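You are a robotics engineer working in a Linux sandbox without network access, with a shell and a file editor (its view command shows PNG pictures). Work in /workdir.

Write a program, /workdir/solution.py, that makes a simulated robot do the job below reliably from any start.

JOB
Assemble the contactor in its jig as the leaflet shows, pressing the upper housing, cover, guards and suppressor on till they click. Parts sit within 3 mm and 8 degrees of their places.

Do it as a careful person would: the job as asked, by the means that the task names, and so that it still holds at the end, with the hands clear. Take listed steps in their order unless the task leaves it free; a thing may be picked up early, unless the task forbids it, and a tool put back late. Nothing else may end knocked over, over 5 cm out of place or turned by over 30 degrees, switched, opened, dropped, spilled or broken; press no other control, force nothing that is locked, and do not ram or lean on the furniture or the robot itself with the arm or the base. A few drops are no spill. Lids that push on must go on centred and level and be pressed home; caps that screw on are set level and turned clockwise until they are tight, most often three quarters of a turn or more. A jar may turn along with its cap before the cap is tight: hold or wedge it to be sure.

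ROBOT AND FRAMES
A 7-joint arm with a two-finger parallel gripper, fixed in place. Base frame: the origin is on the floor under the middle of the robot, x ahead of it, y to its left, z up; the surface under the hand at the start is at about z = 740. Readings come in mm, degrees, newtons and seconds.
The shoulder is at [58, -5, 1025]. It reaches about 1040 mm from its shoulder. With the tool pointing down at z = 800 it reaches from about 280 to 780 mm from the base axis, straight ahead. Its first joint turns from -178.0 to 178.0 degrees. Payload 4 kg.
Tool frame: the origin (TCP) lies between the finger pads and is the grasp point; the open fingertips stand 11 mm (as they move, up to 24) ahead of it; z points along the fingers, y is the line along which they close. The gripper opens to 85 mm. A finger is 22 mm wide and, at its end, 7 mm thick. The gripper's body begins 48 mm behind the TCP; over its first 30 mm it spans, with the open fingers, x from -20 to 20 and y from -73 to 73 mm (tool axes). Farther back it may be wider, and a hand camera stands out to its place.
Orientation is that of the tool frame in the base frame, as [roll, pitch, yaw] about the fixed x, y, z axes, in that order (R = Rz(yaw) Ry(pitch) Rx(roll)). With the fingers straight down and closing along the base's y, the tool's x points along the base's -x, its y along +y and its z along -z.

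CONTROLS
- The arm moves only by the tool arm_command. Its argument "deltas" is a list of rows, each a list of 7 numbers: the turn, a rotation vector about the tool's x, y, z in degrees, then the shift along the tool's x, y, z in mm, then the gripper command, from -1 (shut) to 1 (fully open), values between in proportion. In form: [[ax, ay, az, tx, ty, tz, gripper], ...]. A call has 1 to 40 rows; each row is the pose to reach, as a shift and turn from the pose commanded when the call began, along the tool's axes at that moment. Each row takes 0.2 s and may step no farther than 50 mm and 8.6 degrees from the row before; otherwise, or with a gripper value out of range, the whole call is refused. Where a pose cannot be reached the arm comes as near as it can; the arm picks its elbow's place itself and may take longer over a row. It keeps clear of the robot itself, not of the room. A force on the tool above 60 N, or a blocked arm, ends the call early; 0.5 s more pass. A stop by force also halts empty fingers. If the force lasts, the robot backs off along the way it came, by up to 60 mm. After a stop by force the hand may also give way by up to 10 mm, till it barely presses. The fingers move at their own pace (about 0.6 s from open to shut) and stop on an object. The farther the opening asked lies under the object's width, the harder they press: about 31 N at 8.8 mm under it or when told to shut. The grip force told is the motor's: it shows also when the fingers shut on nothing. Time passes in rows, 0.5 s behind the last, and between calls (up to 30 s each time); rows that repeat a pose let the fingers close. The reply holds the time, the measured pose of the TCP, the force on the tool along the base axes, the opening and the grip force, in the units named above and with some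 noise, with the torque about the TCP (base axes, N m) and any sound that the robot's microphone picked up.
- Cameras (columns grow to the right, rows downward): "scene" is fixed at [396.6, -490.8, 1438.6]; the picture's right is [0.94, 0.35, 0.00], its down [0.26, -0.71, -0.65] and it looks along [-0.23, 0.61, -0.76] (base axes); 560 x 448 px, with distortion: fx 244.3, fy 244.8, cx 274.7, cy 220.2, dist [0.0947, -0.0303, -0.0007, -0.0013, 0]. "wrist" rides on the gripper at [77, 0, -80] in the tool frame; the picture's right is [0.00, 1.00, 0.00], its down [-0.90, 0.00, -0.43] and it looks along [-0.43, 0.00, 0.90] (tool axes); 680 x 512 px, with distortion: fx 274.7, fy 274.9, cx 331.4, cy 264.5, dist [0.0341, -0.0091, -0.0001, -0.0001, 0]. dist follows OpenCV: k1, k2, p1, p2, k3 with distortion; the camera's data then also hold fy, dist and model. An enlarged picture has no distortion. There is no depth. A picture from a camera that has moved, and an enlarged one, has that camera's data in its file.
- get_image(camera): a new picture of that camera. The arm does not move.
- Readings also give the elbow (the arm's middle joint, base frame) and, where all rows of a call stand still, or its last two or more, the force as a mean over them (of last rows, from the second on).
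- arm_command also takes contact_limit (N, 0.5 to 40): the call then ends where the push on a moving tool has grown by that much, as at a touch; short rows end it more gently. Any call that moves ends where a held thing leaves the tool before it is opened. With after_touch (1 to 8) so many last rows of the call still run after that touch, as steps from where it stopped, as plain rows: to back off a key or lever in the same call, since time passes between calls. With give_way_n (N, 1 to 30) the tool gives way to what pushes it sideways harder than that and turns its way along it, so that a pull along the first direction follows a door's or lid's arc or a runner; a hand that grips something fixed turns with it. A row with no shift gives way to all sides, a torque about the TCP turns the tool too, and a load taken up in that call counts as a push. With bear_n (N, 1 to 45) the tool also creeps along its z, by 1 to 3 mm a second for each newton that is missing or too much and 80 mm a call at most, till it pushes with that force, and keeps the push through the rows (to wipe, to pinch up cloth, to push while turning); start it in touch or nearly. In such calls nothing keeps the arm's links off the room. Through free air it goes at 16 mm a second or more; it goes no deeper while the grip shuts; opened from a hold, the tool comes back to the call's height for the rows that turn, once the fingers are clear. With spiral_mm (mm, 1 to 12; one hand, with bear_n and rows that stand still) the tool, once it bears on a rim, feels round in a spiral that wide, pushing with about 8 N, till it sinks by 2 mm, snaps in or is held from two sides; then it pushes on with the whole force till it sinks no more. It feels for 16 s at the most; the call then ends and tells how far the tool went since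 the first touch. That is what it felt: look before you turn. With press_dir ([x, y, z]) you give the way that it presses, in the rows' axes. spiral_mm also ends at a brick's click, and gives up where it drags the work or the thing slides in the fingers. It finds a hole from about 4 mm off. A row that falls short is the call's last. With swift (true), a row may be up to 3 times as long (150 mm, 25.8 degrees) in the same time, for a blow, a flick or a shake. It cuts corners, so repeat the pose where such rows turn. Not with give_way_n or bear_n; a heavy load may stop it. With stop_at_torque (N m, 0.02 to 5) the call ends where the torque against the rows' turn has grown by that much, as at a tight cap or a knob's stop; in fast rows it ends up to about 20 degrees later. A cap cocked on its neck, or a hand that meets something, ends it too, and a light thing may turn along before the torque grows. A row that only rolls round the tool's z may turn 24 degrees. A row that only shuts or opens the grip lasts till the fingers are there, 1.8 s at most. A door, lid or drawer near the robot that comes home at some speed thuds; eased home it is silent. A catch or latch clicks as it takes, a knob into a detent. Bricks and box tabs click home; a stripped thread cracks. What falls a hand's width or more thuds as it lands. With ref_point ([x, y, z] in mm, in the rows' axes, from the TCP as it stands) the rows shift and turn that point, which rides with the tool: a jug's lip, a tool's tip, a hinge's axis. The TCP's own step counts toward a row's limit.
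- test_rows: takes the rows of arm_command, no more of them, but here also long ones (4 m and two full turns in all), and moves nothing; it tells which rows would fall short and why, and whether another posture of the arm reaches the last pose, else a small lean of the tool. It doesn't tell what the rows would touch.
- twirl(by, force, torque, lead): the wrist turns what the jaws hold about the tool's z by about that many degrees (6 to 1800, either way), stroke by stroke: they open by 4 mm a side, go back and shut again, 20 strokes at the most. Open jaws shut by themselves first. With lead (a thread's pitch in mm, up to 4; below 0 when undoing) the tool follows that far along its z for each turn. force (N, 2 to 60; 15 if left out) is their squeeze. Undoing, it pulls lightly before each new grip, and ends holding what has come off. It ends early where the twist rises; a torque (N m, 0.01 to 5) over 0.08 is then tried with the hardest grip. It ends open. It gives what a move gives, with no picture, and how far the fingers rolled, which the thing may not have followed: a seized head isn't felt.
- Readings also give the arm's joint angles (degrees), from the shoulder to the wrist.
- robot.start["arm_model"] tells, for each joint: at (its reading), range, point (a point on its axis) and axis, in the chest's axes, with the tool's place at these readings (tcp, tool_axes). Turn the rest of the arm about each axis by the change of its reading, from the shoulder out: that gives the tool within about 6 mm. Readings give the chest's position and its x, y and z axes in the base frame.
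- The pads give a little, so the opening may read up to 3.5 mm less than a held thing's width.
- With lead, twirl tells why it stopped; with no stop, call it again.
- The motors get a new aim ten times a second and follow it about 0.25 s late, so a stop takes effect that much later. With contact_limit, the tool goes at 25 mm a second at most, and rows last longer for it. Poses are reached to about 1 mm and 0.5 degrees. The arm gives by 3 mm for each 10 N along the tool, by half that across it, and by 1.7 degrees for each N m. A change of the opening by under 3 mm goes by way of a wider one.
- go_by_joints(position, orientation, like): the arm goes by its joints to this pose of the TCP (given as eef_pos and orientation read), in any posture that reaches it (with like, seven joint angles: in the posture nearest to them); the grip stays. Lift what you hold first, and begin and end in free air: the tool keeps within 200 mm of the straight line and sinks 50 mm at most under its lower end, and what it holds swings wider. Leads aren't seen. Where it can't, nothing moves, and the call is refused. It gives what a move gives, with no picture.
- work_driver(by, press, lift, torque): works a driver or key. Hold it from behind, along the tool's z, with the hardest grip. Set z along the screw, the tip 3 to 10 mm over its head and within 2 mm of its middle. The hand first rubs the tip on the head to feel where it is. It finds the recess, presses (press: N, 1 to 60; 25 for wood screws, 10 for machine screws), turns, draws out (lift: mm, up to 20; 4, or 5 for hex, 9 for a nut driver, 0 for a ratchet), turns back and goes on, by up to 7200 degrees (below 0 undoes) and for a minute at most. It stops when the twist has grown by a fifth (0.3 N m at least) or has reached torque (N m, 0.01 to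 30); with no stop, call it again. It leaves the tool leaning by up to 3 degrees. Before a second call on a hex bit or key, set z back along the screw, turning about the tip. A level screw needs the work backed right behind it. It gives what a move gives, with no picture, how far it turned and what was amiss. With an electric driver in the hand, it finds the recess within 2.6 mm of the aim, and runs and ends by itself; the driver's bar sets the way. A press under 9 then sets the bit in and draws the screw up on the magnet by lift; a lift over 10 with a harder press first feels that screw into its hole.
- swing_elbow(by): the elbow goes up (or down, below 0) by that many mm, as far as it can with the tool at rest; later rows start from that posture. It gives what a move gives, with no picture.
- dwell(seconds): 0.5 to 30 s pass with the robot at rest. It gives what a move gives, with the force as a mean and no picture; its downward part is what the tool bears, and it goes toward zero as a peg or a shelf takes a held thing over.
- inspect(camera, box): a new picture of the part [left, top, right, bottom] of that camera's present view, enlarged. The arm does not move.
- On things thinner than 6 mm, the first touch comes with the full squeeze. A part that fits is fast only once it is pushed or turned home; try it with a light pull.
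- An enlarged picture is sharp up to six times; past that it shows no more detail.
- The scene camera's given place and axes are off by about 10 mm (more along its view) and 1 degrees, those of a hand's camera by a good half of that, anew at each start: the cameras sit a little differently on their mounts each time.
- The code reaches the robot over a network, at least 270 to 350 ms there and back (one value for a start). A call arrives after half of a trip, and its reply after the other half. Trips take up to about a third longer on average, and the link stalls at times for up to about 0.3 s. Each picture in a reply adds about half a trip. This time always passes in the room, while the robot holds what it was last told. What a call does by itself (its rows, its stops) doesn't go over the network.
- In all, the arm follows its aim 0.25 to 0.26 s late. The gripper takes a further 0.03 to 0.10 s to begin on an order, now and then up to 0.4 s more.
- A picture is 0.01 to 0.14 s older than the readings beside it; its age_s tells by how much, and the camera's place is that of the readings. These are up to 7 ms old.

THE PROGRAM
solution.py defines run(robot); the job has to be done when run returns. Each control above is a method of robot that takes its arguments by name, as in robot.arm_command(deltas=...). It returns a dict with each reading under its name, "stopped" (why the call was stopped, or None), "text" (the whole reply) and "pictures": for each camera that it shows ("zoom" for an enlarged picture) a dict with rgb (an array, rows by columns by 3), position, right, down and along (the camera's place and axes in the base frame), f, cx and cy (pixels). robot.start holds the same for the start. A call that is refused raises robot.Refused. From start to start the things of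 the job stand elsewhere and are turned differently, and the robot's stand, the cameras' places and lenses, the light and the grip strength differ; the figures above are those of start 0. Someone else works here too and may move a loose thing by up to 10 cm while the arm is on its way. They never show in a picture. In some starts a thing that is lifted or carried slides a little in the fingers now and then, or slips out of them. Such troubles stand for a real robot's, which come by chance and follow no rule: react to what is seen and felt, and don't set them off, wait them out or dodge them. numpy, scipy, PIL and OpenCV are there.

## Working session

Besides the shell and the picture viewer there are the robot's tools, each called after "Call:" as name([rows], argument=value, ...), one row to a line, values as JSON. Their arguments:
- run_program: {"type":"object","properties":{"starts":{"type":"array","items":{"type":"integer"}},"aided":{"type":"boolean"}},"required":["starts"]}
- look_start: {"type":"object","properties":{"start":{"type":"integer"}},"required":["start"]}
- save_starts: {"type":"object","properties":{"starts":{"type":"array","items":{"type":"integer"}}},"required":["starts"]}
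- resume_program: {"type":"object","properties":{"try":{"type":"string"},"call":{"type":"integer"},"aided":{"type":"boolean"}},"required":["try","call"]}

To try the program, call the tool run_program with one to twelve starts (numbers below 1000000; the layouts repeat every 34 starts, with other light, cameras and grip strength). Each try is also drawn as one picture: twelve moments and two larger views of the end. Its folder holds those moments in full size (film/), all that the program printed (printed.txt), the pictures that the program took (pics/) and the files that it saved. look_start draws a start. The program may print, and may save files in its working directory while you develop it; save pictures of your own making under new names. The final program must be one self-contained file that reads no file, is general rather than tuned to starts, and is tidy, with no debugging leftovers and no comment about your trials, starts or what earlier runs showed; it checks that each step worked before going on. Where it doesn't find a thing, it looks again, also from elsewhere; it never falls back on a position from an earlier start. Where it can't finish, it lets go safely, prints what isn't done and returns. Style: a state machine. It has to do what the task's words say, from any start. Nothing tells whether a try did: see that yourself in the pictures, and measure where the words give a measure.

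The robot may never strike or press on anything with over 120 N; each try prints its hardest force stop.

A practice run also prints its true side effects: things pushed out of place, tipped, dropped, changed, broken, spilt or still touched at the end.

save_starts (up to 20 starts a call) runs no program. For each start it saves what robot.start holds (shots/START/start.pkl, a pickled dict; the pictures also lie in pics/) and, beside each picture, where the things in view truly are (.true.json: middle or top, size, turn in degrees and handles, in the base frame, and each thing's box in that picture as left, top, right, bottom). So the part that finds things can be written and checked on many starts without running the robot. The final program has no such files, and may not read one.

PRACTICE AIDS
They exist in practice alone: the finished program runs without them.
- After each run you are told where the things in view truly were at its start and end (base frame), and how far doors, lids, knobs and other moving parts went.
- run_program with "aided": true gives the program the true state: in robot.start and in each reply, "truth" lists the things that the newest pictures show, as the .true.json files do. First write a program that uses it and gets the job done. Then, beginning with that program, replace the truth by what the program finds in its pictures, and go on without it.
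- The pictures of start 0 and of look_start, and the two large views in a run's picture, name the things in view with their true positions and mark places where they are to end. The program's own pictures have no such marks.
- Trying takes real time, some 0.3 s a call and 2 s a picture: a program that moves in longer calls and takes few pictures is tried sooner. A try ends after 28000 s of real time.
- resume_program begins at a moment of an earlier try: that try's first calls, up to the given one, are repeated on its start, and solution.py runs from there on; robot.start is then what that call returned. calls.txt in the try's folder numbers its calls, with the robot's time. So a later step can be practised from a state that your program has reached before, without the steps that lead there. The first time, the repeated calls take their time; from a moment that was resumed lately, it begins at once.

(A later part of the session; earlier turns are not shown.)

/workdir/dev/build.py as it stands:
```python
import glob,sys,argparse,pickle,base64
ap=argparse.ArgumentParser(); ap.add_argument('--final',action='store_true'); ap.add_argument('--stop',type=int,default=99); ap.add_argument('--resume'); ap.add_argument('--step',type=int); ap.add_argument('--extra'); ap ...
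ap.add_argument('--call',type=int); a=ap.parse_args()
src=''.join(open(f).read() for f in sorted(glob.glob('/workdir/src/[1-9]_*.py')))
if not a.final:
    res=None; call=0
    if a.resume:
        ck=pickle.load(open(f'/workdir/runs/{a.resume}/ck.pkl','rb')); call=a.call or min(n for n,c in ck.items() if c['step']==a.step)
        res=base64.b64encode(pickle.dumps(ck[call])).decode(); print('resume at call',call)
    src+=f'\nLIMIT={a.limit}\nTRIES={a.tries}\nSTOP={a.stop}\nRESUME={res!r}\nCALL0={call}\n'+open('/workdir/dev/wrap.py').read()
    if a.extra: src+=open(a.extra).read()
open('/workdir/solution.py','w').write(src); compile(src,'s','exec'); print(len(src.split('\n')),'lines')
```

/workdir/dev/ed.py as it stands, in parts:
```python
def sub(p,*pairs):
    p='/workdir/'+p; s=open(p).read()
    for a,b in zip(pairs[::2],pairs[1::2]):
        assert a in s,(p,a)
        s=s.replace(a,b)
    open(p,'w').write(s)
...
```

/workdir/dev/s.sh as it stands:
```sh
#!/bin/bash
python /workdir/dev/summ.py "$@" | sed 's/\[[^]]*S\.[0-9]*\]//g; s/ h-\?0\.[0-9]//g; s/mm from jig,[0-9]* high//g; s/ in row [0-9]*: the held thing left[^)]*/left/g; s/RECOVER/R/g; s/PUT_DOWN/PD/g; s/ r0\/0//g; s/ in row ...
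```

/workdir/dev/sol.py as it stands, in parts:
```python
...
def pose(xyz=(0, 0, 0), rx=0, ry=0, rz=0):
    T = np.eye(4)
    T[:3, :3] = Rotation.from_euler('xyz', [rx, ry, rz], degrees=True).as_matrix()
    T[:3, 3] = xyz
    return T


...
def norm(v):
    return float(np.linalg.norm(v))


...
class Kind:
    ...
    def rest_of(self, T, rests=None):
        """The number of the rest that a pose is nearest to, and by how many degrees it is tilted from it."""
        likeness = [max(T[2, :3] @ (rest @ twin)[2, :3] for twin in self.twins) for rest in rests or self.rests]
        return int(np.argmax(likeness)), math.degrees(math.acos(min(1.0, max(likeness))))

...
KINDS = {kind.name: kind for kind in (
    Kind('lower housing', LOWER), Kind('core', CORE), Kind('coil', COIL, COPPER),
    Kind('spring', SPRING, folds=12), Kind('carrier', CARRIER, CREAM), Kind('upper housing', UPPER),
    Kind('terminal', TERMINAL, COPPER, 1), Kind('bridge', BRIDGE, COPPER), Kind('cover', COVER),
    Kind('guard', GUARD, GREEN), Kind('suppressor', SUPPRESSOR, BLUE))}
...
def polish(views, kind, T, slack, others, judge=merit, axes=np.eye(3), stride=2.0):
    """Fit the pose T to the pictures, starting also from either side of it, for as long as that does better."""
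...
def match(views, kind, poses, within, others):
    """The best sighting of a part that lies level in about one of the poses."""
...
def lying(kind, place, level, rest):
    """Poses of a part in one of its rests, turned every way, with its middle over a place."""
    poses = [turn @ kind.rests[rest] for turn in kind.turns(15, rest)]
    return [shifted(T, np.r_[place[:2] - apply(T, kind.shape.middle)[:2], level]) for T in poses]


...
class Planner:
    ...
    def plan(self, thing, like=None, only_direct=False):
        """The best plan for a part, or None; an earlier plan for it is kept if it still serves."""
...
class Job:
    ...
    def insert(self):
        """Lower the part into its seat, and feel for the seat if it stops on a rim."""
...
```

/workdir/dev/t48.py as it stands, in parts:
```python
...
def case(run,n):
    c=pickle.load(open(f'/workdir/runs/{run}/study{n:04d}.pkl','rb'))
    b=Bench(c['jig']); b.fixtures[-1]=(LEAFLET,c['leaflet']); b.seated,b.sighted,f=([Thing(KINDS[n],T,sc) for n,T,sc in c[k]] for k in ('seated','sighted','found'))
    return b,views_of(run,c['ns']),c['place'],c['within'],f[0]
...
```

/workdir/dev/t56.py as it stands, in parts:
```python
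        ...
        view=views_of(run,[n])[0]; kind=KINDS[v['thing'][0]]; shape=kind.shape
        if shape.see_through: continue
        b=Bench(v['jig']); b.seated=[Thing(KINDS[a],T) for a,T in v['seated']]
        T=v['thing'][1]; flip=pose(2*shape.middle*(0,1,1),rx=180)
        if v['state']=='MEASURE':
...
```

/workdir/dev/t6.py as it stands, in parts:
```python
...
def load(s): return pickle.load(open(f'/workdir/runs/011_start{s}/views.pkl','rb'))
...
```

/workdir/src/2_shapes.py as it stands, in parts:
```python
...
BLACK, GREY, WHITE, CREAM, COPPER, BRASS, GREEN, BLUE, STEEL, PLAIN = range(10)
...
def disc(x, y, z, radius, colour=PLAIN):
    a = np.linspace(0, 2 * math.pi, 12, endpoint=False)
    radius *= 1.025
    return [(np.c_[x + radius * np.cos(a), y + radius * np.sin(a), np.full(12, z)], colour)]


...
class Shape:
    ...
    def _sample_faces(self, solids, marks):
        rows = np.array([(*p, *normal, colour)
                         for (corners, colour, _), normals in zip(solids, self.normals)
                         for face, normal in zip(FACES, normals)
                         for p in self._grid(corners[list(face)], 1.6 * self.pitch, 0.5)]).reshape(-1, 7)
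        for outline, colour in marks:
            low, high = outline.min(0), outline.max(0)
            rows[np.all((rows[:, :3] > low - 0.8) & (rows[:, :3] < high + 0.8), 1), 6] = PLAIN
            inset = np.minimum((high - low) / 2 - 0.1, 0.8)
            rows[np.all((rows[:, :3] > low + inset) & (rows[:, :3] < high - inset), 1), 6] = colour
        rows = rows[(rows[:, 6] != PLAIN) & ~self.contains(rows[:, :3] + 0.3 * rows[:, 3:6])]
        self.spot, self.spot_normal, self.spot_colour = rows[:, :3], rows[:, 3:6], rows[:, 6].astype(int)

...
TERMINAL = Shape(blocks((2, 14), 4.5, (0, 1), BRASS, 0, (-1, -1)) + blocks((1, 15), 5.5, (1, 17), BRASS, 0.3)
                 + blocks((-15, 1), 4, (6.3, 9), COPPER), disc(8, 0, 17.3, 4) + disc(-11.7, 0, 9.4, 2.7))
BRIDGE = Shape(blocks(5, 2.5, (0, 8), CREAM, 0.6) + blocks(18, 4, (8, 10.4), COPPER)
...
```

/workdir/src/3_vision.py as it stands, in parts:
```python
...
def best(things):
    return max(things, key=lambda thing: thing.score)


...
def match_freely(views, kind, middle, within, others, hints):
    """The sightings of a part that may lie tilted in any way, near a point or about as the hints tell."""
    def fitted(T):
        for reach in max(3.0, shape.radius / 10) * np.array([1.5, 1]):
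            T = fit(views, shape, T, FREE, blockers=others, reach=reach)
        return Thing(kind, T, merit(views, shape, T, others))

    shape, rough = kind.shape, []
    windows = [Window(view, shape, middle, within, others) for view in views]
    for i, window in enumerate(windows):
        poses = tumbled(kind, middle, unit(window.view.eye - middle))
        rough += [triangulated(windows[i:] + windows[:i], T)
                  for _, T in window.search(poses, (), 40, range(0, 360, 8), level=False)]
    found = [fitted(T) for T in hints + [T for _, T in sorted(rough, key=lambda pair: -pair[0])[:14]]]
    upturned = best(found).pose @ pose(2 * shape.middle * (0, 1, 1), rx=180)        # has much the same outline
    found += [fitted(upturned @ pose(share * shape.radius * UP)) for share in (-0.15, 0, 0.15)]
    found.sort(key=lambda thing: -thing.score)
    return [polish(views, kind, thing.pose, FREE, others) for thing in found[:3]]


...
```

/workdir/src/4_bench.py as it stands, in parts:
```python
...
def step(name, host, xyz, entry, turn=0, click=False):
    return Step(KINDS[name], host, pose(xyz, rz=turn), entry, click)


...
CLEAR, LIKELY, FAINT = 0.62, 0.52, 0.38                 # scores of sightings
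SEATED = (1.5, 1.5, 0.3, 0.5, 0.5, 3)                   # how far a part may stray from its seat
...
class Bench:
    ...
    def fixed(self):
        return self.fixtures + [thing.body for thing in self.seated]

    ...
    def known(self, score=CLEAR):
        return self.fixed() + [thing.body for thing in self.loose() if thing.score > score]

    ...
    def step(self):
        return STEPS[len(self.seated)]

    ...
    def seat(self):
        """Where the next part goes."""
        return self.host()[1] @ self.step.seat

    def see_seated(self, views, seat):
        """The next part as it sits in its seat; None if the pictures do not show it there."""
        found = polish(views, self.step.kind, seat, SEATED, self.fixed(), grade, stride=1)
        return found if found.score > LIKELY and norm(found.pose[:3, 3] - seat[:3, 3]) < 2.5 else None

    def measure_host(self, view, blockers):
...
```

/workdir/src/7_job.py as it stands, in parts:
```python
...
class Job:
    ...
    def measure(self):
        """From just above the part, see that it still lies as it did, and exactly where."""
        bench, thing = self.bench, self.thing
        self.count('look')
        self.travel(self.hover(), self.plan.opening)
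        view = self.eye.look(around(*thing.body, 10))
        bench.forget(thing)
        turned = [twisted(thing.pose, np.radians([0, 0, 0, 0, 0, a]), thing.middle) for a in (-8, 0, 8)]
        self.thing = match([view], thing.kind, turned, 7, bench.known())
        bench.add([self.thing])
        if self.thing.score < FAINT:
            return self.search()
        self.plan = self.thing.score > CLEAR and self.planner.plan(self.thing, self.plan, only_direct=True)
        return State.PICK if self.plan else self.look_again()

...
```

```bash
cd /workdir/dev; export OMP_NUM_THREADS=1 OPENBLAS_NUM_THREADS=1; cat > /tmp/e.py <<'E'
import sys; sys.path.insert(0,'/workdir/dev')
from ed import *
sub('src/2_shapes.py',"inset = np.minimum((high - low) / 2 - 0.1, 0.8)","inset = np.minimum((high - low) / 2 - 0.4, 0.8)",
"disc(8, 0, 17.3, 4) +","disc(8, 0, 17.3, 4, STEEL) +",
"""        if shape.see_through:
            self.twins += [T @ pose((0, 0, shape.bounds[1, 2]), rx=180) for T in self.twins]
""","""        self.flip = pose(2 * shape.middle * (0, 1, 1), rx=180)      # upside down, with much the same outline
        if shape.see_through:
            self.twins += [T @ self.flip for T in self.twins]
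""")
sub('src/3_vision.py',"best(found).pose @ pose(2 * shape.middle * (0, 1, 1), rx=180)        # has much the same outline","best(found).pose @ kind.flip")
E
python /tmp/e.py; sed -i 's/if shape.see_through: continue/if kind.name!="terminal": continue/' t56.py
(python t56.py 026_start14 026_start15 026_start16 026_start17 026_start18 026_start19 028_start34 028_start36 028_start37 > /tmp/a.txt 2>&1 &); sleep 6; python t56.py 027_start35 027_start38 027_start40 027_start44 027_start45 027_start47 028_start39 028_start41 028_start42; sleep 10; echo; cat /tmp/a.txt
```

```text
('terminal', 'CHECK', 0) 47 score min 0.70 med 0.75 margins [0.03, 0.03, 0.03, 0.04, 0.04, 0.06] med 0.10
('terminal', 'CHECK', 1) 1 score min 0.54 med 0.54 margins [-0.25] med -0.25
('terminal', 'MEASURE', 0) 44 score min 0.67 med 0.72 margins [0.02, 0.03, 0.03, 0.03, 0.04, 0.04] med 0.09
('terminal', 'MEASURE', 1) 2 score min 0.56 med 0.58 margins [-0.17, -0.13] med -0.15

('terminal', 'CHECK', 0) 48 score min 0.72 med 0.75 margins [0.02, 0.02, 0.02, 0.03, 0.03, 0.07] med 0.11
('terminal', 'MEASURE', 0) 50 score min 0.43 med 0.72 margins [-0.05, 0.03, 0.03, 0.03, 0.04, 0.05] med 0.10
('terminal', 'MEASURE', 1) 2 score min 0.58 med 0.58 margins [-0.17, -0.16] med -0.17
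```

```bash
cd /workdir/dev; export OMP_NUM_THREADS=1 OPENBLAS_NUM_THREADS=1; cat > /tmp/e.py <<'E'
import sys; sys.path.insert(0,'/workdir/dev')
from ed import *
sub('src/7_job.py',"""        self.thing = match([view], thing.kind, turned, 7, bench.known())
""","""        self.thing = match([view], thing.kind, turned, 7, bench.known())
        upturned = match([view], thing.kind, [self.thing.pose @ thing.kind.flip], 4, bench.known())
""","""        self.plan = self.thing.score > CLEAR and self.planner.plan(self.thing, self.plan, only_direct=True)
""","""        sure = self.thing.score > max(CLEAR, upturned.score)
        self.plan = sure and self.planner.plan(self.thing, self.plan, only_direct=True)
""")
sub('src/4_bench.py',"""        found = polish(views, self.step.kind, seat, SEATED, self.fixed(), grade, stride=1)
        return found if found.score > LIKELY and norm(found.pose[:3, 3] - seat[:3, 3]) < 2.5 else None
""","""        kind = self.step.kind
        found, upturned = (polish(views, kind, T, SEATED, self.fixed(), grade, stride=1)
                           for T in (seat, seat @ kind.flip))
        sure = found.score > max(LIKELY, upturned.score - 0.12)
        return found if sure and norm(found.pose[:3, 3] - seat[:3, 3]) < 2.5 else None
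""")
E
python /tmp/e.py; cat > t57.py <<'E'
from t48 import *
F=sorted(glob.glob('/workdir/runs/02[2-9]_*/study*.pkl')); out=[]
for f in F:
    c=pickle.load(open(f,'rb'))
    if c['found'][0][0]=='terminal' and 6<=len(c['seated'])<12: out.append((f.split('/')[-2],int(f[-8:-4])))
print(len(out))
for run,n in out[int(sys.argv[1])::2]:
    b,vs,place,within,t=case(run,n); k=KINDS['terminal']
    rest,tl=k.rest_of(t.pose)
    if t.score<.5 or tl>3 or rest not in (0,4): continue
    V=pickle.load(open(f'/workdir/runs/{run}/views.pkl','rb')); tr=V[n]['truth']; tr=tr['things'] if isinstance(tr,dict) else tr
    d,tt=min((norm(np.array(q['centre'])-t.middle),q['tilt']) for q in tr if 'terminal' in q['name'] and 'centre' in q)
    s=[match(vs,k,lying(k,place,b.level,r),within,b.known()).score for r in (0,4)]
    print(run,n,'true tilt',tt,'d %.1f'%d,'up %.2f down %.2f'%tuple(s),flush=True)
E
(python t57.py 0 > /tmp/a.txt 2>&1 &); sleep 6; python t57.py 1; sleep 15; cat /tmp/a.txt
```

```text
162
023_start4 367 true tilt 180 d 0.9 up 0.56 down 0.72
023_start4 409 true tilt 0 d 0.6 up 0.71 down 0.62
023_start4 501 true tilt 0 d 0.7 up 0.69 down 0.63
023_start9 585 true tilt 0 d 1.0 up 0.71 down 0.62
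023_start9 634 true tilt 0 d 1.0 up 0.70 down 0.62
024_start11 533 true tilt 0 d 1.2 up 0.70 down 0.63
024_start11 748 true tilt 0 d 1.1 up 0.70 down 0.65
024_start12 484 true tilt 0 d 1.0 up 0.69 down 0.65
024_start12 572 true tilt 0 d 1.3 up 0.66 down 0.61
024_start6 789 true tilt 0 d 0.4 up 0.70 down 0.63
024_start8 472 true tilt 0 d 0.4 up 0.69 down 0.59
026_start14 526 true tilt 0 d 1.1 up 0.67 down 0.62
026_start15 520 true tilt 0 d 1.2 up 0.70 down 0.64
026_start15 567 true tilt 0 d 1.0 up 0.72 down 0.62
026_start16 479 true tilt 0 d 0.8 up 0.70 down 0.63
026_start19 356 true tilt 180 d 0.5 up 0.56 down 0.71
027_start35 496 true tilt 0 d 0.8 up 0.70 down 0.64
027_start38 323 true tilt 0 d 0.5 up 0.73 down 0.64
027_start40 372 true tilt 180 d 0.5 up 0.56 down 0.71
027_start40 416 true tilt 0 d 0.8 up 0.70 down 0.62
027_start45 356 true tilt 0 d 1.0 up 0.72 down 0.63
027_start45 391 true tilt 0 d 0.5 up 0.00 down 0.00
027_start47 401 true tilt 0 d 0.5 up 0.72 down 0.64
028_start34 550 true tilt 0 d 0.9 up 0.69 down 0.65
028_start41 532 true tilt 0 d 0.9 up 0.70 down 0.63
028_start42 522 true tilt 0 d 0.9 up 0.68 down 0.60
162
023_start3 526 true tilt 0 d 0.9 up 0.70 down 0.63
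023_start4 387 true tilt 0 d 0.7 up 0.69 down 0.62
023_start4 571 true tilt 0 d 0.7 up 0.68 down 0.64
023_start4 621 true tilt 0 d 1.0 up 0.70 down 0.63
023_start9 512 true tilt 0 d 1.3 up 0.68 down 0.60
024_start11 624 true tilt 0 d 1.1 up 0.69 down 0.64
024_start11 670 true tilt 0 d 1.3 up 0.66 down 0.61
024_start13 560 true tilt 0 d 0.7 up 0.69 down 0.64
024_start6 672 true tilt 0 d 0.7 up 0.68 down 0.62
024_start6 862 true tilt 0 d 0.5 up 0.70 down 0.63
024_start6 908 true tilt 0 d 0.8 up 0.70 down 0.63
024_start8 420 true tilt 0 d 0.4 up 0.70 down 0.64
024_start8 494 true tilt 0 d 0.9 up 0.72 down 0.62
026_start14 554 true tilt 180 d 0.9 up 0.55 down 0.70
026_start14 600 true tilt 0 d 1.2 up 0.70 down 0.63
026_start14 667 true tilt 0 d 1.0 up 0.66 down 0.61
026_start15 544 true tilt 0 d 1.3 up 0.69 down 0.64
026_start16 345 true tilt 0 d 0.9 up 0.68 down 0.63
026_start17 410 true tilt 0 d 0.3 up 0.67 down 0.63
026_start17 460 true tilt 0 d 0.4 up 0.69 down 0.65
026_start18 568 true tilt 0 d 0.5 up 0.69 down 0.62
026_start18 708 true tilt 0 d 0.8 up 0.70 down 0.63
026_start19 377 true tilt 180 d 0.9 up 0.50 down 0.64
026_start19 421 true tilt 0 d 0.6 up 0.69 down 0.62
027_start35 473 true tilt 0 d 0.9 up 0.71 down 0.64
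027_start38 302 true tilt 0 d 1.0 up 0.71 down 0.67
027_start40 351 true tilt 180 d 0.8 up 0.52 down 0.69
027_start45 335 true tilt 0 d 0.8 up 0.71 down 0.67
028_start41 513 true tilt 0 d 0.8 up 0.68 down 0.65
028_start42 500 true tilt 0 d 0.7 up 0.68 down 0.60
```

```bash
cd /workdir; python dev/build.py --tries 99 --limit 20000
```

```text
2105 lines
```

Call:
run_program(starts=[71,72,74,76,77,79])

```text
start 71: the program ran to its end; ended at 1123 s after 495 calls; force stops 0; side effects: none; picture: runs/030_start71/film.png
truly, at the start (base frame, mm): lower housing middle [442.0, 57.0, 763.0], turned 58.0 degrees; magnet core middle [663.0, 411.0, 755.0], turned -16.0 degrees; copper coil middle [394.0, 417.0, 751.0], turned -39.0 degrees; return spring middle [433.0, 299.0, 747.0], turned 113.0 degrees; contact carrier middle [539.0, 297.0, 757.0], turned -93.0 degrees; brass terminal middle [382.0, -18.0, 748.0], turned 151.0 degrees; brass terminal middle [742.0, -138.0, 748.0], turned 27.0 degrees; brass terminal middle [474.0, 220.0, 748.0], turned -23.0 degrees; brass terminal middle [817.0, -185.0, 748.0], turned 56.0 degrees; brass terminal middle [533.0, 15.0, 748.0], turned -36.0 degrees; brass terminal middle [687.0, 181.0, 748.0], turned 37.0 degrees; contact bridge middle [717.0, 58.0, 751.0], turned -16.0 degrees; contact bridge middle [477.0, 180.0, 751.0], turned 4.0 degrees; contact bridge middle [486.0, -195.0, 751.0], turned -45.0 degrees; upper housing middle [661.0, 277.0, 758.0], turned -110.0 degrees; arc cover middle [698.0, -29.0, 755.0], turned 102.0 degrees
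truly, at the end (base frame, mm): lower housing middle [595.0, 124.0, 773.0], turned 90.0 degrees; brass terminal middle [580.0, 150.0, 819.0], turned 90.0 degrees; brass terminal middle [595.0, 151.0, 819.0], turned 90.0 degrees; brass terminal middle [595.0, 96.0, 819.0], turned -91.0 degrees; brass terminal middle [611.0, 97.0, 819.0], turned -90.0 degrees; brass terminal middle [581.0, 97.0, 819.0], turned -90.0 degrees; brass terminal middle [611.0, 150.0, 819.0], turned 90.0 degrees; upper housing middle [595.0, 124.0, 804.0], turned -90.0 degrees; arc cover middle [595.0, 124.0, 831.0], turned 90.0 degrees; finger guard middle [595.0, 88.0, 826.0], turned -90.0 degrees; finger guard middle [595.0, 159.0, 826.0], turned 90.0 degrees; surge suppressor middle [595.0, 124.0, 851.0], turned 90.0 degrees; leaflet middle [882.0, 123.0, 873.0], turned -90.0 degrees
The contactor is assembled.
dev: 19 seated, 495 calls, 1432s

start 72: the program ran to its end; ended at 1458 s after 578 calls; force stops 0; side effects: none; picture: runs/030_start72/film.png
truly, at the start (base frame, mm): lower housing middle [497.0, 304.0, 763.0], turned -52.0 degrees; magnet core middle [401.0, -19.0, 755.0], turned -14.0 degrees; copper coil middle [647.0, 86.0, 751.0], turned 119.0 degrees; return spring middle [531.0, 79.0, 747.0], turned 16.0 degrees; contact carrier middle [647.0, 167.0, 757.0], turned -3.0 degrees; brass terminal middle [574.0, -384.0, 748.0], turned 13.0 degrees; brass terminal middle [776.0, -352.0, 748.0], turned 4.0 degrees; brass terminal middle [710.0, 85.0, 748.0], turned -53.0 degrees; brass terminal middle [725.0, -203.0, 748.0], turned -127.0 degrees; brass terminal middle [674.0, -121.0, 748.0], turned 109.0 degrees; brass terminal middle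 [530.0, -100.0, 748.0], turned -94.0 degrees; contact bridge middle [367.0, -347.0, 751.0], turned -168.0 degrees; contact bridge middle [633.0, -213.0, 751.0], turned 31.0 degrees; contact bridge middle [468.0, -67.0, 751.0], turned -16.0 degrees; upper housing middle [429.0, 142.0, 758.0], turned 128.0 degrees; arc cover middle [728.0, -272.0, 755.0], turned -40.0 degrees
truly, at the end (base frame, mm): lower housing middle [595.0, -27.0, 773.0], turned -90.0 degrees; brass terminal middle [610.0, 0.0, 819.0], turned 90.0 degrees; brass terminal middle [596.0, -54.0, 819.0], turned -89.0 degrees; brass terminal middle [610.0, -54.0, 819.0], turned -90.0 degrees; brass terminal middle [580.0, 0.0, 819.0], turned 90.0 degrees; brass terminal middle [595.0, 0.0, 819.0], turned 90.0 degrees; brass terminal middle [581.0, -54.0, 819.0], turned -90.0 degrees; upper housing middle [595.0, -27.0, 804.0], turned 90.0 degrees; arc cover middle [595.0, -27.0, 831.0], turned -90.0 degrees; finger guard middle [596.0, -62.0, 826.0], turned 90.0 degrees; finger guard middle [595.0, 8.0, 826.0], turned 90.0 degrees; surge suppressor middle [595.0, -27.0, 851.0], turned -90.0 degrees; leaflet middle [882.0, -27.0, 873.0], turned -90.0 degrees
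The contactor is assembled.
dev: 19 seated, 578 calls, 1888s

start 74: the program ran to its end; ended at 1153 s after 483 calls; force stops 0; side effects: none; picture: runs/030_start74/film.png
truly, at the start (base frame, mm): lower housing middle [587.0, 449.0, 763.0], turned -108.0 degrees; magnet core middle [410.0, 111.0, 755.0], turned -2.0 degrees; copper coil middle [547.0, 311.0, 751.0], turned 18.0 degrees; return spring middle [424.0, 352.0, 747.0], turned 176.0 degrees; contact carrier middle [467.0, 191.0, 757.0], turned 13.0 degrees; brass terminal middle [448.0, -128.0, 748.0], turned 161.0 degrees; brass terminal middle [385.0, -243.0, 748.0], turned 2.0 degrees; brass terminal middle [391.0, -211.0, 748.0], turned 171.0 degrees; brass terminal middle [680.0, -184.0, 748.0], turned 14.0 degrees; brass terminal middle [528.0, 0.0, 748.0], turned 46.0 degrees; brass terminal middle [522.0, -276.0, 748.0], turned -175.0 degrees; contact bridge middle [716.0, -27.0, 751.0], turned 105.0 degrees; contact bridge middle [733.0, -83.0, 751.0], turned -12.0 degrees; contact bridge middle [670.0, -22.0, 751.0], turned 92.0 degrees; upper housing middle [702.0, 230.0, 758.0], turned -45.0 degrees; arc cover middle [582.0, -91.0, 755.0], turned 119.0 degrees
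truly, at the end (base frame, mm): lower housing middle [595.0, 73.0, 773.0], turned -90.0 degrees; brass terminal middle [580.0, 45.0, 819.0], turned -91.0 degrees; brass terminal middle [595.0, 100.0, 819.0], turned 91.0 degrees; brass terminal middle [610.0, 46.0, 819.0], turned -90.0 degrees; brass terminal middle [611.0, 99.0, 819.0], turned 90.0 degrees; brass terminal middle [580.0, 100.0, 819.0], turned 89.0 degrees; brass terminal middle [596.0, 46.0, 819.0], turned -90.0 degrees; upper housing middle [595.0, 73.0, 804.0], turned 90.0 degrees; arc cover middle [595.0, 73.0, 831.0], turned 90.0 degrees; finger guard middle [595.0, 38.0, 826.0], turned -90.0 degrees; finger guard middle [595.0, 108.0, 826.0], turned -90.0 degrees; surge suppressor middle [595.0, 73.0, 851.0], turned -90.0 degrees; leaflet middle [881.0, 85.0, 873.0], turned -90.0 degrees
The contactor is assembled.
dev: 19 seated, 483 calls, 1531s

start 76: the program ran to its end; ended at 1228 s after 493 calls; force stops 0; side effects: none; picture: runs/030_start76/film.png
truly, at the start (base frame, mm): lower housing middle [484.0, -16.0, 763.0], turned 101.0 degrees; magnet core middle [588.0, 364.0, 755.0], turned 1.0 degrees; copper coil middle [488.0, 272.0, 751.0], turned -115.0 degrees; return spring middle [492.0, 74.0, 747.0], turned -118.0 degrees; contact carrier middle [675.0, 279.0, 757.0], turned -177.0 degrees; brass terminal middle [456.0, 125.0, 748.0], turned 160.0 degrees; brass terminal middle [582.0, -268.0, 748.0], turned 79.0 degrees; brass terminal middle [470.0, -99.0, 748.0], turned -116.0 degrees; brass terminal middle [557.0, 215.0, 748.0], turned -16.0 degrees; brass terminal middle [579.0, -45.0, 748.0], turned 134.0 degrees; brass terminal middle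 [641.0, 153.0, 748.0], turned -142.0 degrees; contact bridge middle [587.0, -112.0, 751.0], turned 78.0 degrees; contact bridge middle [741.0, -55.0, 751.0], turned 142.0 degrees; contact bridge middle [715.0, 20.0, 751.0], turned 90.0 degrees; upper housing middle [726.0, 148.0, 758.0], turned 119.0 degrees; arc cover middle [384.0, 135.0, 755.0], turned -13.0 degrees
truly, at the end (base frame, mm): lower housing middle [595.0, 73.0, 773.0], turned 90.0 degrees; brass terminal middle [581.0, 46.0, 819.0], turned -90.0 degrees; brass terminal middle [610.0, 100.0, 819.0], turned 90.0 degrees; brass terminal middle [596.0, 46.0, 819.0], turned -90.0 degrees; brass terminal middle [611.0, 46.0, 819.0], turned -90.0 degrees; brass terminal middle [596.0, 100.0, 819.0], turned 91.0 degrees; brass terminal middle [581.0, 100.0, 819.0], turned 90.0 degrees; upper housing middle [595.0, 73.0, 804.0], turned -90.0 degrees; arc cover middle [595.0, 73.0, 831.0], turned -90.0 degrees; finger guard middle [595.0, 108.0, 826.0], turned -90.0 degrees; finger guard middle [595.0, 38.0, 826.0], turned -90.0 degrees; surge suppressor middle [595.0, 73.0, 851.0], turned 90.0 degrees; leaflet middle [882.0, 73.0, 873.0], turned -90.0 degrees
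The contactor is assembled.
dev: 19 seated, 493 calls, 1598s

start 77: the program ran to its end; ended at 1545 s after 592 calls; force stops 0; side effects: none; picture: runs/030_start77/film.png
truly, at the start (base frame, mm): lower housing middle [646.0, 304.0, 763.0], turned -27.0 degrees; magnet core middle [457.0, 113.0, 755.0], turned -18.0 degrees; copper coil middle [395.0, 186.0, 751.0], turned -9.0 degrees; return spring middle [571.0, 473.0, 747.0], turned 109.0 degrees; contact carrier middle [673.0, 455.0, 757.0], turned -60.0 degrees; brass terminal middle [692.0, 7.0, 748.0], turned 142.0 degrees; brass terminal middle [525.0, 193.0, 748.0], turned 95.0 degrees; brass terminal middle [385.0, 38.0, 748.0], turned -43.0 degrees; brass terminal middle [600.0, -85.0, 748.0], turned -168.0 degrees; brass terminal middle [614.0, 4.0, 748.0], turned 17.0 degrees; brass terminal middle [523.0, 22.0, 748.0], turned -38.0 degrees; contact bridge middle [543.0, -109.0, 751.0], turned -106.0 degrees; contact bridge middle [644.0, -235.0, 751.0], turned 138.0 degrees; contact bridge middle [703.0, 190.0, 751.0], turned 95.0 degrees; upper housing middle [481.0, 329.0, 758.0], turned 93.0 degrees; arc cover middle [765.0, -170.0, 755.0], turned 91.0 degrees
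truly, at the end (base frame, mm): lower housing middle [595.0, 123.0, 773.0], turned -90.0 degrees; brass terminal middle [581.0, 150.0, 819.0], turned 90.0 degrees; brass terminal middle [595.0, 150.0, 819.0], turned 90.0 degrees; brass terminal middle [610.0, 96.0, 819.0], turned -90.0 degrees; brass terminal middle [580.0, 96.0, 819.0], turned -90.0 degrees; brass terminal middle [610.0, 151.0, 819.0], turned 90.0 degrees; brass terminal middle [595.0, 97.0, 819.0], turned -90.0 degrees; upper housing middle [595.0, 123.0, 804.0], turned 90.0 degrees; arc cover middle [595.0, 123.0, 831.0], turned 91.0 degrees; finger guard middle [595.0, 159.0, 826.0], turned -90.0 degrees; finger guard middle [595.0, 88.0, 826.0], turned -90.0 degrees; surge suppressor middle [595.0, 123.0, 851.0], turned -89.0 degrees; leaflet middle [873.0, 101.0, 873.0], turned -88.0 degrees
The contactor is assembled.
dev: 19 seated, 592 calls, 2065s

start 79: the program ran to its end; ended at 1591 s after 615 calls; force stops 0; side effects: none; picture: runs/030_start79/film.png
truly, at the start (base frame, mm): lower housing middle [448.0, 334.0, 763.0], turned 169.0 degrees; magnet core middle [545.0, 298.0, 755.0], turned 58.0 degrees; copper coil middle [792.0, 218.0, 751.0], turned 127.0 degrees; return spring middle [611.0, 35.0, 747.0], turned 28.0 degrees; contact carrier middle [719.0, 283.0, 757.0], turned -24.0 degrees; brass terminal middle [794.0, -179.0, 748.0], turned 161.0 degrees; brass terminal middle [479.0, 70.0, 748.0], turned 25.0 degrees; brass terminal middle [650.0, 354.0, 748.0], turned -30.0 degrees; brass terminal middle [672.0, 82.0, 748.0], turned -16.0 degrees; brass terminal middle [399.0, 65.0, 748.0], turned -6.0 degrees; brass terminal middle [597.0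, -177.0, 748.0], turned 88.0 degrees; contact bridge middle [524.0, 144.0, 751.0], turned -107.0 degrees; contact bridge middle [788.0, -76.0, 751.0], turned -9.0 degrees; upper housing middle [602.0, 422.0, 758.0], turned 10.0 degrees; arc cover middle [528.0, 217.0, 755.0], turned -65.0 degrees; finger guard middle [697.0, 8.0, 749.0], turned -12.0 degrees
truly, at the end (base frame, mm): lower housing middle [645.0, 173.0, 773.0], turned 90.0 degrees; brass terminal middle [660.0, 146.0, 819.0], turned -90.0 degrees; brass terminal middle [661.0, 200.0, 819.0], turned 90.0 degrees; brass terminal middle [631.0, 146.0, 819.0], turned -90.0 degrees; brass terminal middle [645.0, 146.0, 819.0], turned -90.0 degrees; brass terminal middle [630.0, 200.0, 819.0], turned 90.0 degrees; brass terminal middle [646.0, 200.0, 819.0], turned 90.0 degrees; upper housing middle [645.0, 173.0, 804.0], turned 90.0 degrees; arc cover middle [645.0, 173.0, 831.0], turned -90.0 degrees; finger guard middle [645.0, 208.0, 826.0], turned 90.0 degrees; finger guard middle [645.0, 138.0, 826.0], turned 89.0 degrees; surge suppressor middle [645.0, 173.0, 851.0], turned 89.0 degrees; leaflet middle [932.0, 173.0, 873.0], turned -90.0 degrees
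The contactor is assembled.
dev: 19 seated, 615 calls, 2159s
```

```bash
cd /workdir; dev/s.sh 030; grep "^read" runs/030_start77/log.txt runs/030_start74/log.txt; grep -h "^calibrated" runs/030_start77/log.txt | tail -1
```

```text
## 030_start71 lowe SURVEY; core h1.1; coil; spri spr.77; carr; uppe snap; term; term; term h3.2; term; term; term h3.3; brid; brid; brid; cove SLID[-0.5, 0.0, -3.9]/1 PD cov.75 snap; guar snap; guar snap; supp snap || left:  FINISH
## 030_start72 lowe SURVEY low.63; core SEEK SLID[-1.0, -0.1, 3.5]/0; coil STOP(left) R SEEK coi.67; spri spr.75; carr h1.2; uppe snap; term; term; term thud STOP(left) R SEEK ter.68 SLID[1.2, -0.1, 0.0]/0 h3.1; term; term ter.71 PD ter.72; term ter.65 r1/0 PD ter.70 h2.4; brid; brid; brid; cove snap; guar snap; guar snap; supp snap || left:  FINISH
## 030_start74 lowe SURVEY low.69; core; coil; spri spr.79; carr; uppe b10 snap; term b10; term; term h2.8; term; term; term h3.6; brid; brid; brid; cove b10 snap; guar snap; guar snap; supp snap || left:  FINISH
## 030_start76 lowe SURVEY b10; core; coil; spri spr.75; carr; uppe snap; term; term; term h3.9; term; term; term ter.68 PD ter.70 h2.6; brid b10; brid; brid; cove snap; guar snap; guar snap; supp snap || left:  FINISH
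## 030_start77 lowe SURVEY low.64; core h1.1; coil coi.26 SEEK coi.70 h1.2; spri spr.77 h1.2; carr; uppe snap; term; term; term h2.6; term b10; term; term h2.7; brid; brid; brid bri.69 r1/0 SLID[-2.1, 0.1, 2.1]/-5 b10 spiral STOP(sank) h-3.0; cove SEEK cov.32 cov.00 SURVEY snap; guar snap; guar snap; supp sup.65 r3/0 PD sup.70 r2/6 snap || left:  FINISH
## 030_start79 lowe SURVEY low.62; core; coil coi.15 r3/0 SEEK coi.27 r1/0 coi.00 SURVEY coi.71 PD coi.70; spri spr.75; carr; uppe snap; term; term b10; term h2.5; term; term; term ter.70 PD ter.71 h2.5; brid; brid; brid bri.71 PD bri.70; cove snap; guar snap; guar snap; supp snap || left:  FINISH
runs/030_start77/log.txt:read 205s leaflet [ 26.45 180.51  -0.05] r[0.1 0.  2.7]
runs/030_start77/log.txt:read 6s leaflet [ 26.45 180.51  -0.05] r[0.1 0.  2.7]
runs/030_start77/log.txt:read 1s leaflet [ 26.45 180.51  -0.05] r[0.1 0.  2.7]
runs/030_start77/log.txt:read 14s leaflet [ 25.88 182.04   0.2 ] r[0.1 0.2 2.6]
runs/030_start74/log.txt:read 170s leaflet [-12.47 188.09  -0.52] r[0.3 0.1 0.6]
calibrated ('[ 72.58   4.99 -80.56] r[-25.5   0.2  90.4]', '[594.94 123.25 740.43] r[  0.    0.  -90.1]', '0.23') from [594.95 123.24 740.46] r[  0.    0.  -90.1]
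```

View /workdir/runs/030_start77/film.png

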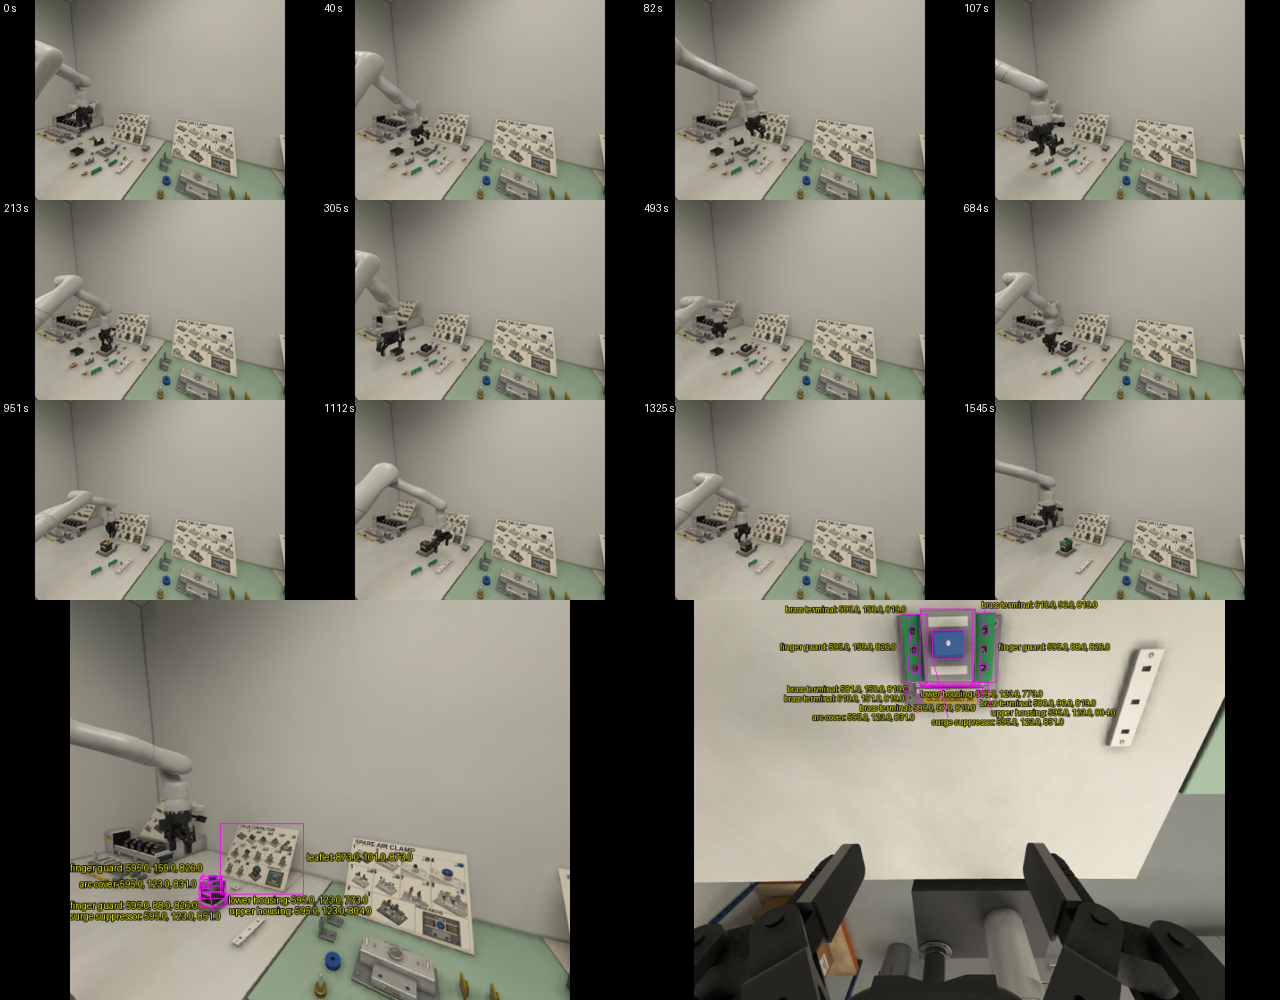

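```bash
cd /workdir; awk '/== CHOOSE step 14/{f=1} /== CHOOSE step 15/{f=0} f' runs/030_start77/log.txt | cut -c1-230
```

```text
== CHOOSE step 14 bridge (1346s)
== STUDY step 14 bridge (1346s)
   401 t994 arm7  [ 210.49 -114.29  130.87] r[179.8  -0.3  77.5] F [0.4, 0.0, 0.2] w 84.5 g0 
   403 inspect [250, 73, 421, 202]
   404 t1000 arm12  [232.61 -50.67 119.77] r[179.9   0.2  -2.5] F [0.8, 0.2, 0.8] w 84.5 g0 
   406 inspect [255, 186, 392, 289]
   407 t1007 arm21  [234.82 -55.07 118.77] r[-179.9   -0.1  143.4] F [0.5, -0.3, 0.1] w 84.5 g0 
   408 t1008 arm2  [233.02 -57.77 118.77] r[-180.     0.   157.6] F [-0.1, 0.2, 0.7] w 84.5 g0 
   410 inspect [270, 188, 398, 284]
studied bridge 0.69 rest 1 tilt 0 [ 543.5  -109.71  752.17] at [ 543.94 -109.67  752.41] 19  27s
== PICK step 14 bridge (1410s)
plan close x w12 ahead [ 0.   -0.17 -0.98] cam [-0. -1.  0.] tip [ 0.    4.09 13.78] open 26 final True gap 0.0 cost 6.9
   411 t1045 arm20  [196.58 -23.51  79.57] r[-148.3   -8.6 -110.8] F [0.7, 0.8, 0.3] w 25.8 g0 
   412 t1051 arm24 {'contact_limit': 4} [217.5  -35.78  42.77] r[-148.1   -8.4 -110.7] F [-0.16, 0.34, -0.29] w 25.8 g0 
   413 t1052 arm3  [217.3  -36.09  43.27] r[-148.1   -8.4 -110.7] F [-0.09, -0.06, 0.12] w 25.8 g0 
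   414 t1055 arm8 {'contact_limit': 4} [221.1  -39.78  34.67] r[-148.3   -8.7 -110.3] F [0.06, -0.13, -0.28] w 25.8 g0 
   415 t1056 arm1  [221.1  -39.68  34.77] r[-148.3   -8.6 -110.3] F [-0.13, 0.23, 0.25] w 12.1 g31 
   416 t1058 arm4  part [-237.89   38.66  -51.23] r[ -0.2 -31.3 164.8] F [0.02, -0.38, 0.17] w 12.1 g31 
== AIM step 14 bridge (1442s)
   417 t1064 arm28  part [-22.98   4.02  31.49] r[ 4.   4.8 16.5] F [0.6, 0.5, -0.1] w 12.1 g31 
   418 t1066 arm3  part [-1.49 -1.24 32.42] r[-0.1  0.   0. ] F [0.0, -0.5, -0.2] w 12.1 g31 
   420 inspect [263, 249, 376, 334]
held (True, True) slid [-2.1   0.08  2.1 ] [-0.05 -4.59  0.04] grade 0.70 (was 0.61) 
host moved [0.   0.07 0.  ] r[ 0.  0. -0.] seat [  0.95 -15.07  73.67] r[  -0.1   -0.  -179.8]
== INSERT step 14 bridge (1454s)
   421 t1070 arm3  part [-0.27 -0.13 29.69] r[-0.3 -0.2 -0. ] F [0.03, -0.1, -0.1] w 12.1 g31 
   422 t1073 arm12 {'contact_limit': 4} part [0.4  0.15 9.62] r[ 0.2 -0.   0. ] F [-0.07, -0.04, -0.17] w 12.1 g30 
   423 t1075 arm8 {'contact_limit': 5} part [ 0.8  -0.34  5.72] r[ 0.2 -0.   0. ] F [0.0, 0.4, 0.7] w 12.1 g31 stopped in row 5: the force on the tool changed by as much as was asked; the commanded pose now lies on the row's line,
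   424 t1078 arm8 {'bear_n': 10} part [ 1.15 -1.02  5.17] r[-0.2 -0.1 -0. ] F [-2.58, -0.49, 8.54] w 12.1 g31 
   425 t1086 arm2 {'bear_n': 8, 'spiral_mm': 2.5} part [ 2.49  2.43 -3.05] r[ 0.   0.2 -0. ] F [-0.89, -0.42, 7.44] w 12.1 g31 the tool went since the first touch: [-3.3, 1.6, -8.2] | stopped in row 2: it sank and bears again, or 
== RELEASE step 14 bridge (1490s)
   426 t1088 arm8 {'bear_n': 2} part [ 2.37  2.63 -3.05] r[ 0.   0.2 -0.1] F [-0.32, -0.18, 1.88] w 12.1 g31 
   427 t1089 arm1  [ -1.61 -26.14 110.47] r[179.8 -14.7  90.2] F [-0.32, 0.16, 0.1] w 17.9 g0 
   429 t1094 arm13 {'contact_limit': 2.5} [ -1.82 -25.94 131.17] r[179.8 -14.7  90.2] F [0.02, -0.05, -0.16] w 17.9 g0 
== CHECK step 14 bridge (1502s)
   430 t1096 arm1  [ -2.02 -25.84 154.87] r[179.8 -14.8  90.2] F [0.4, -0.2, 0.3] w 84.9 g0 
   432 inspect [270, 234, 384, 319]
seated bridge 0.84 off [ 2.1  -0.05  0.02] r[-0.   0.1 -0.7] in jig [ -1.15 -15.03  73.68] r[ -0.1   0.  179.5] 
```

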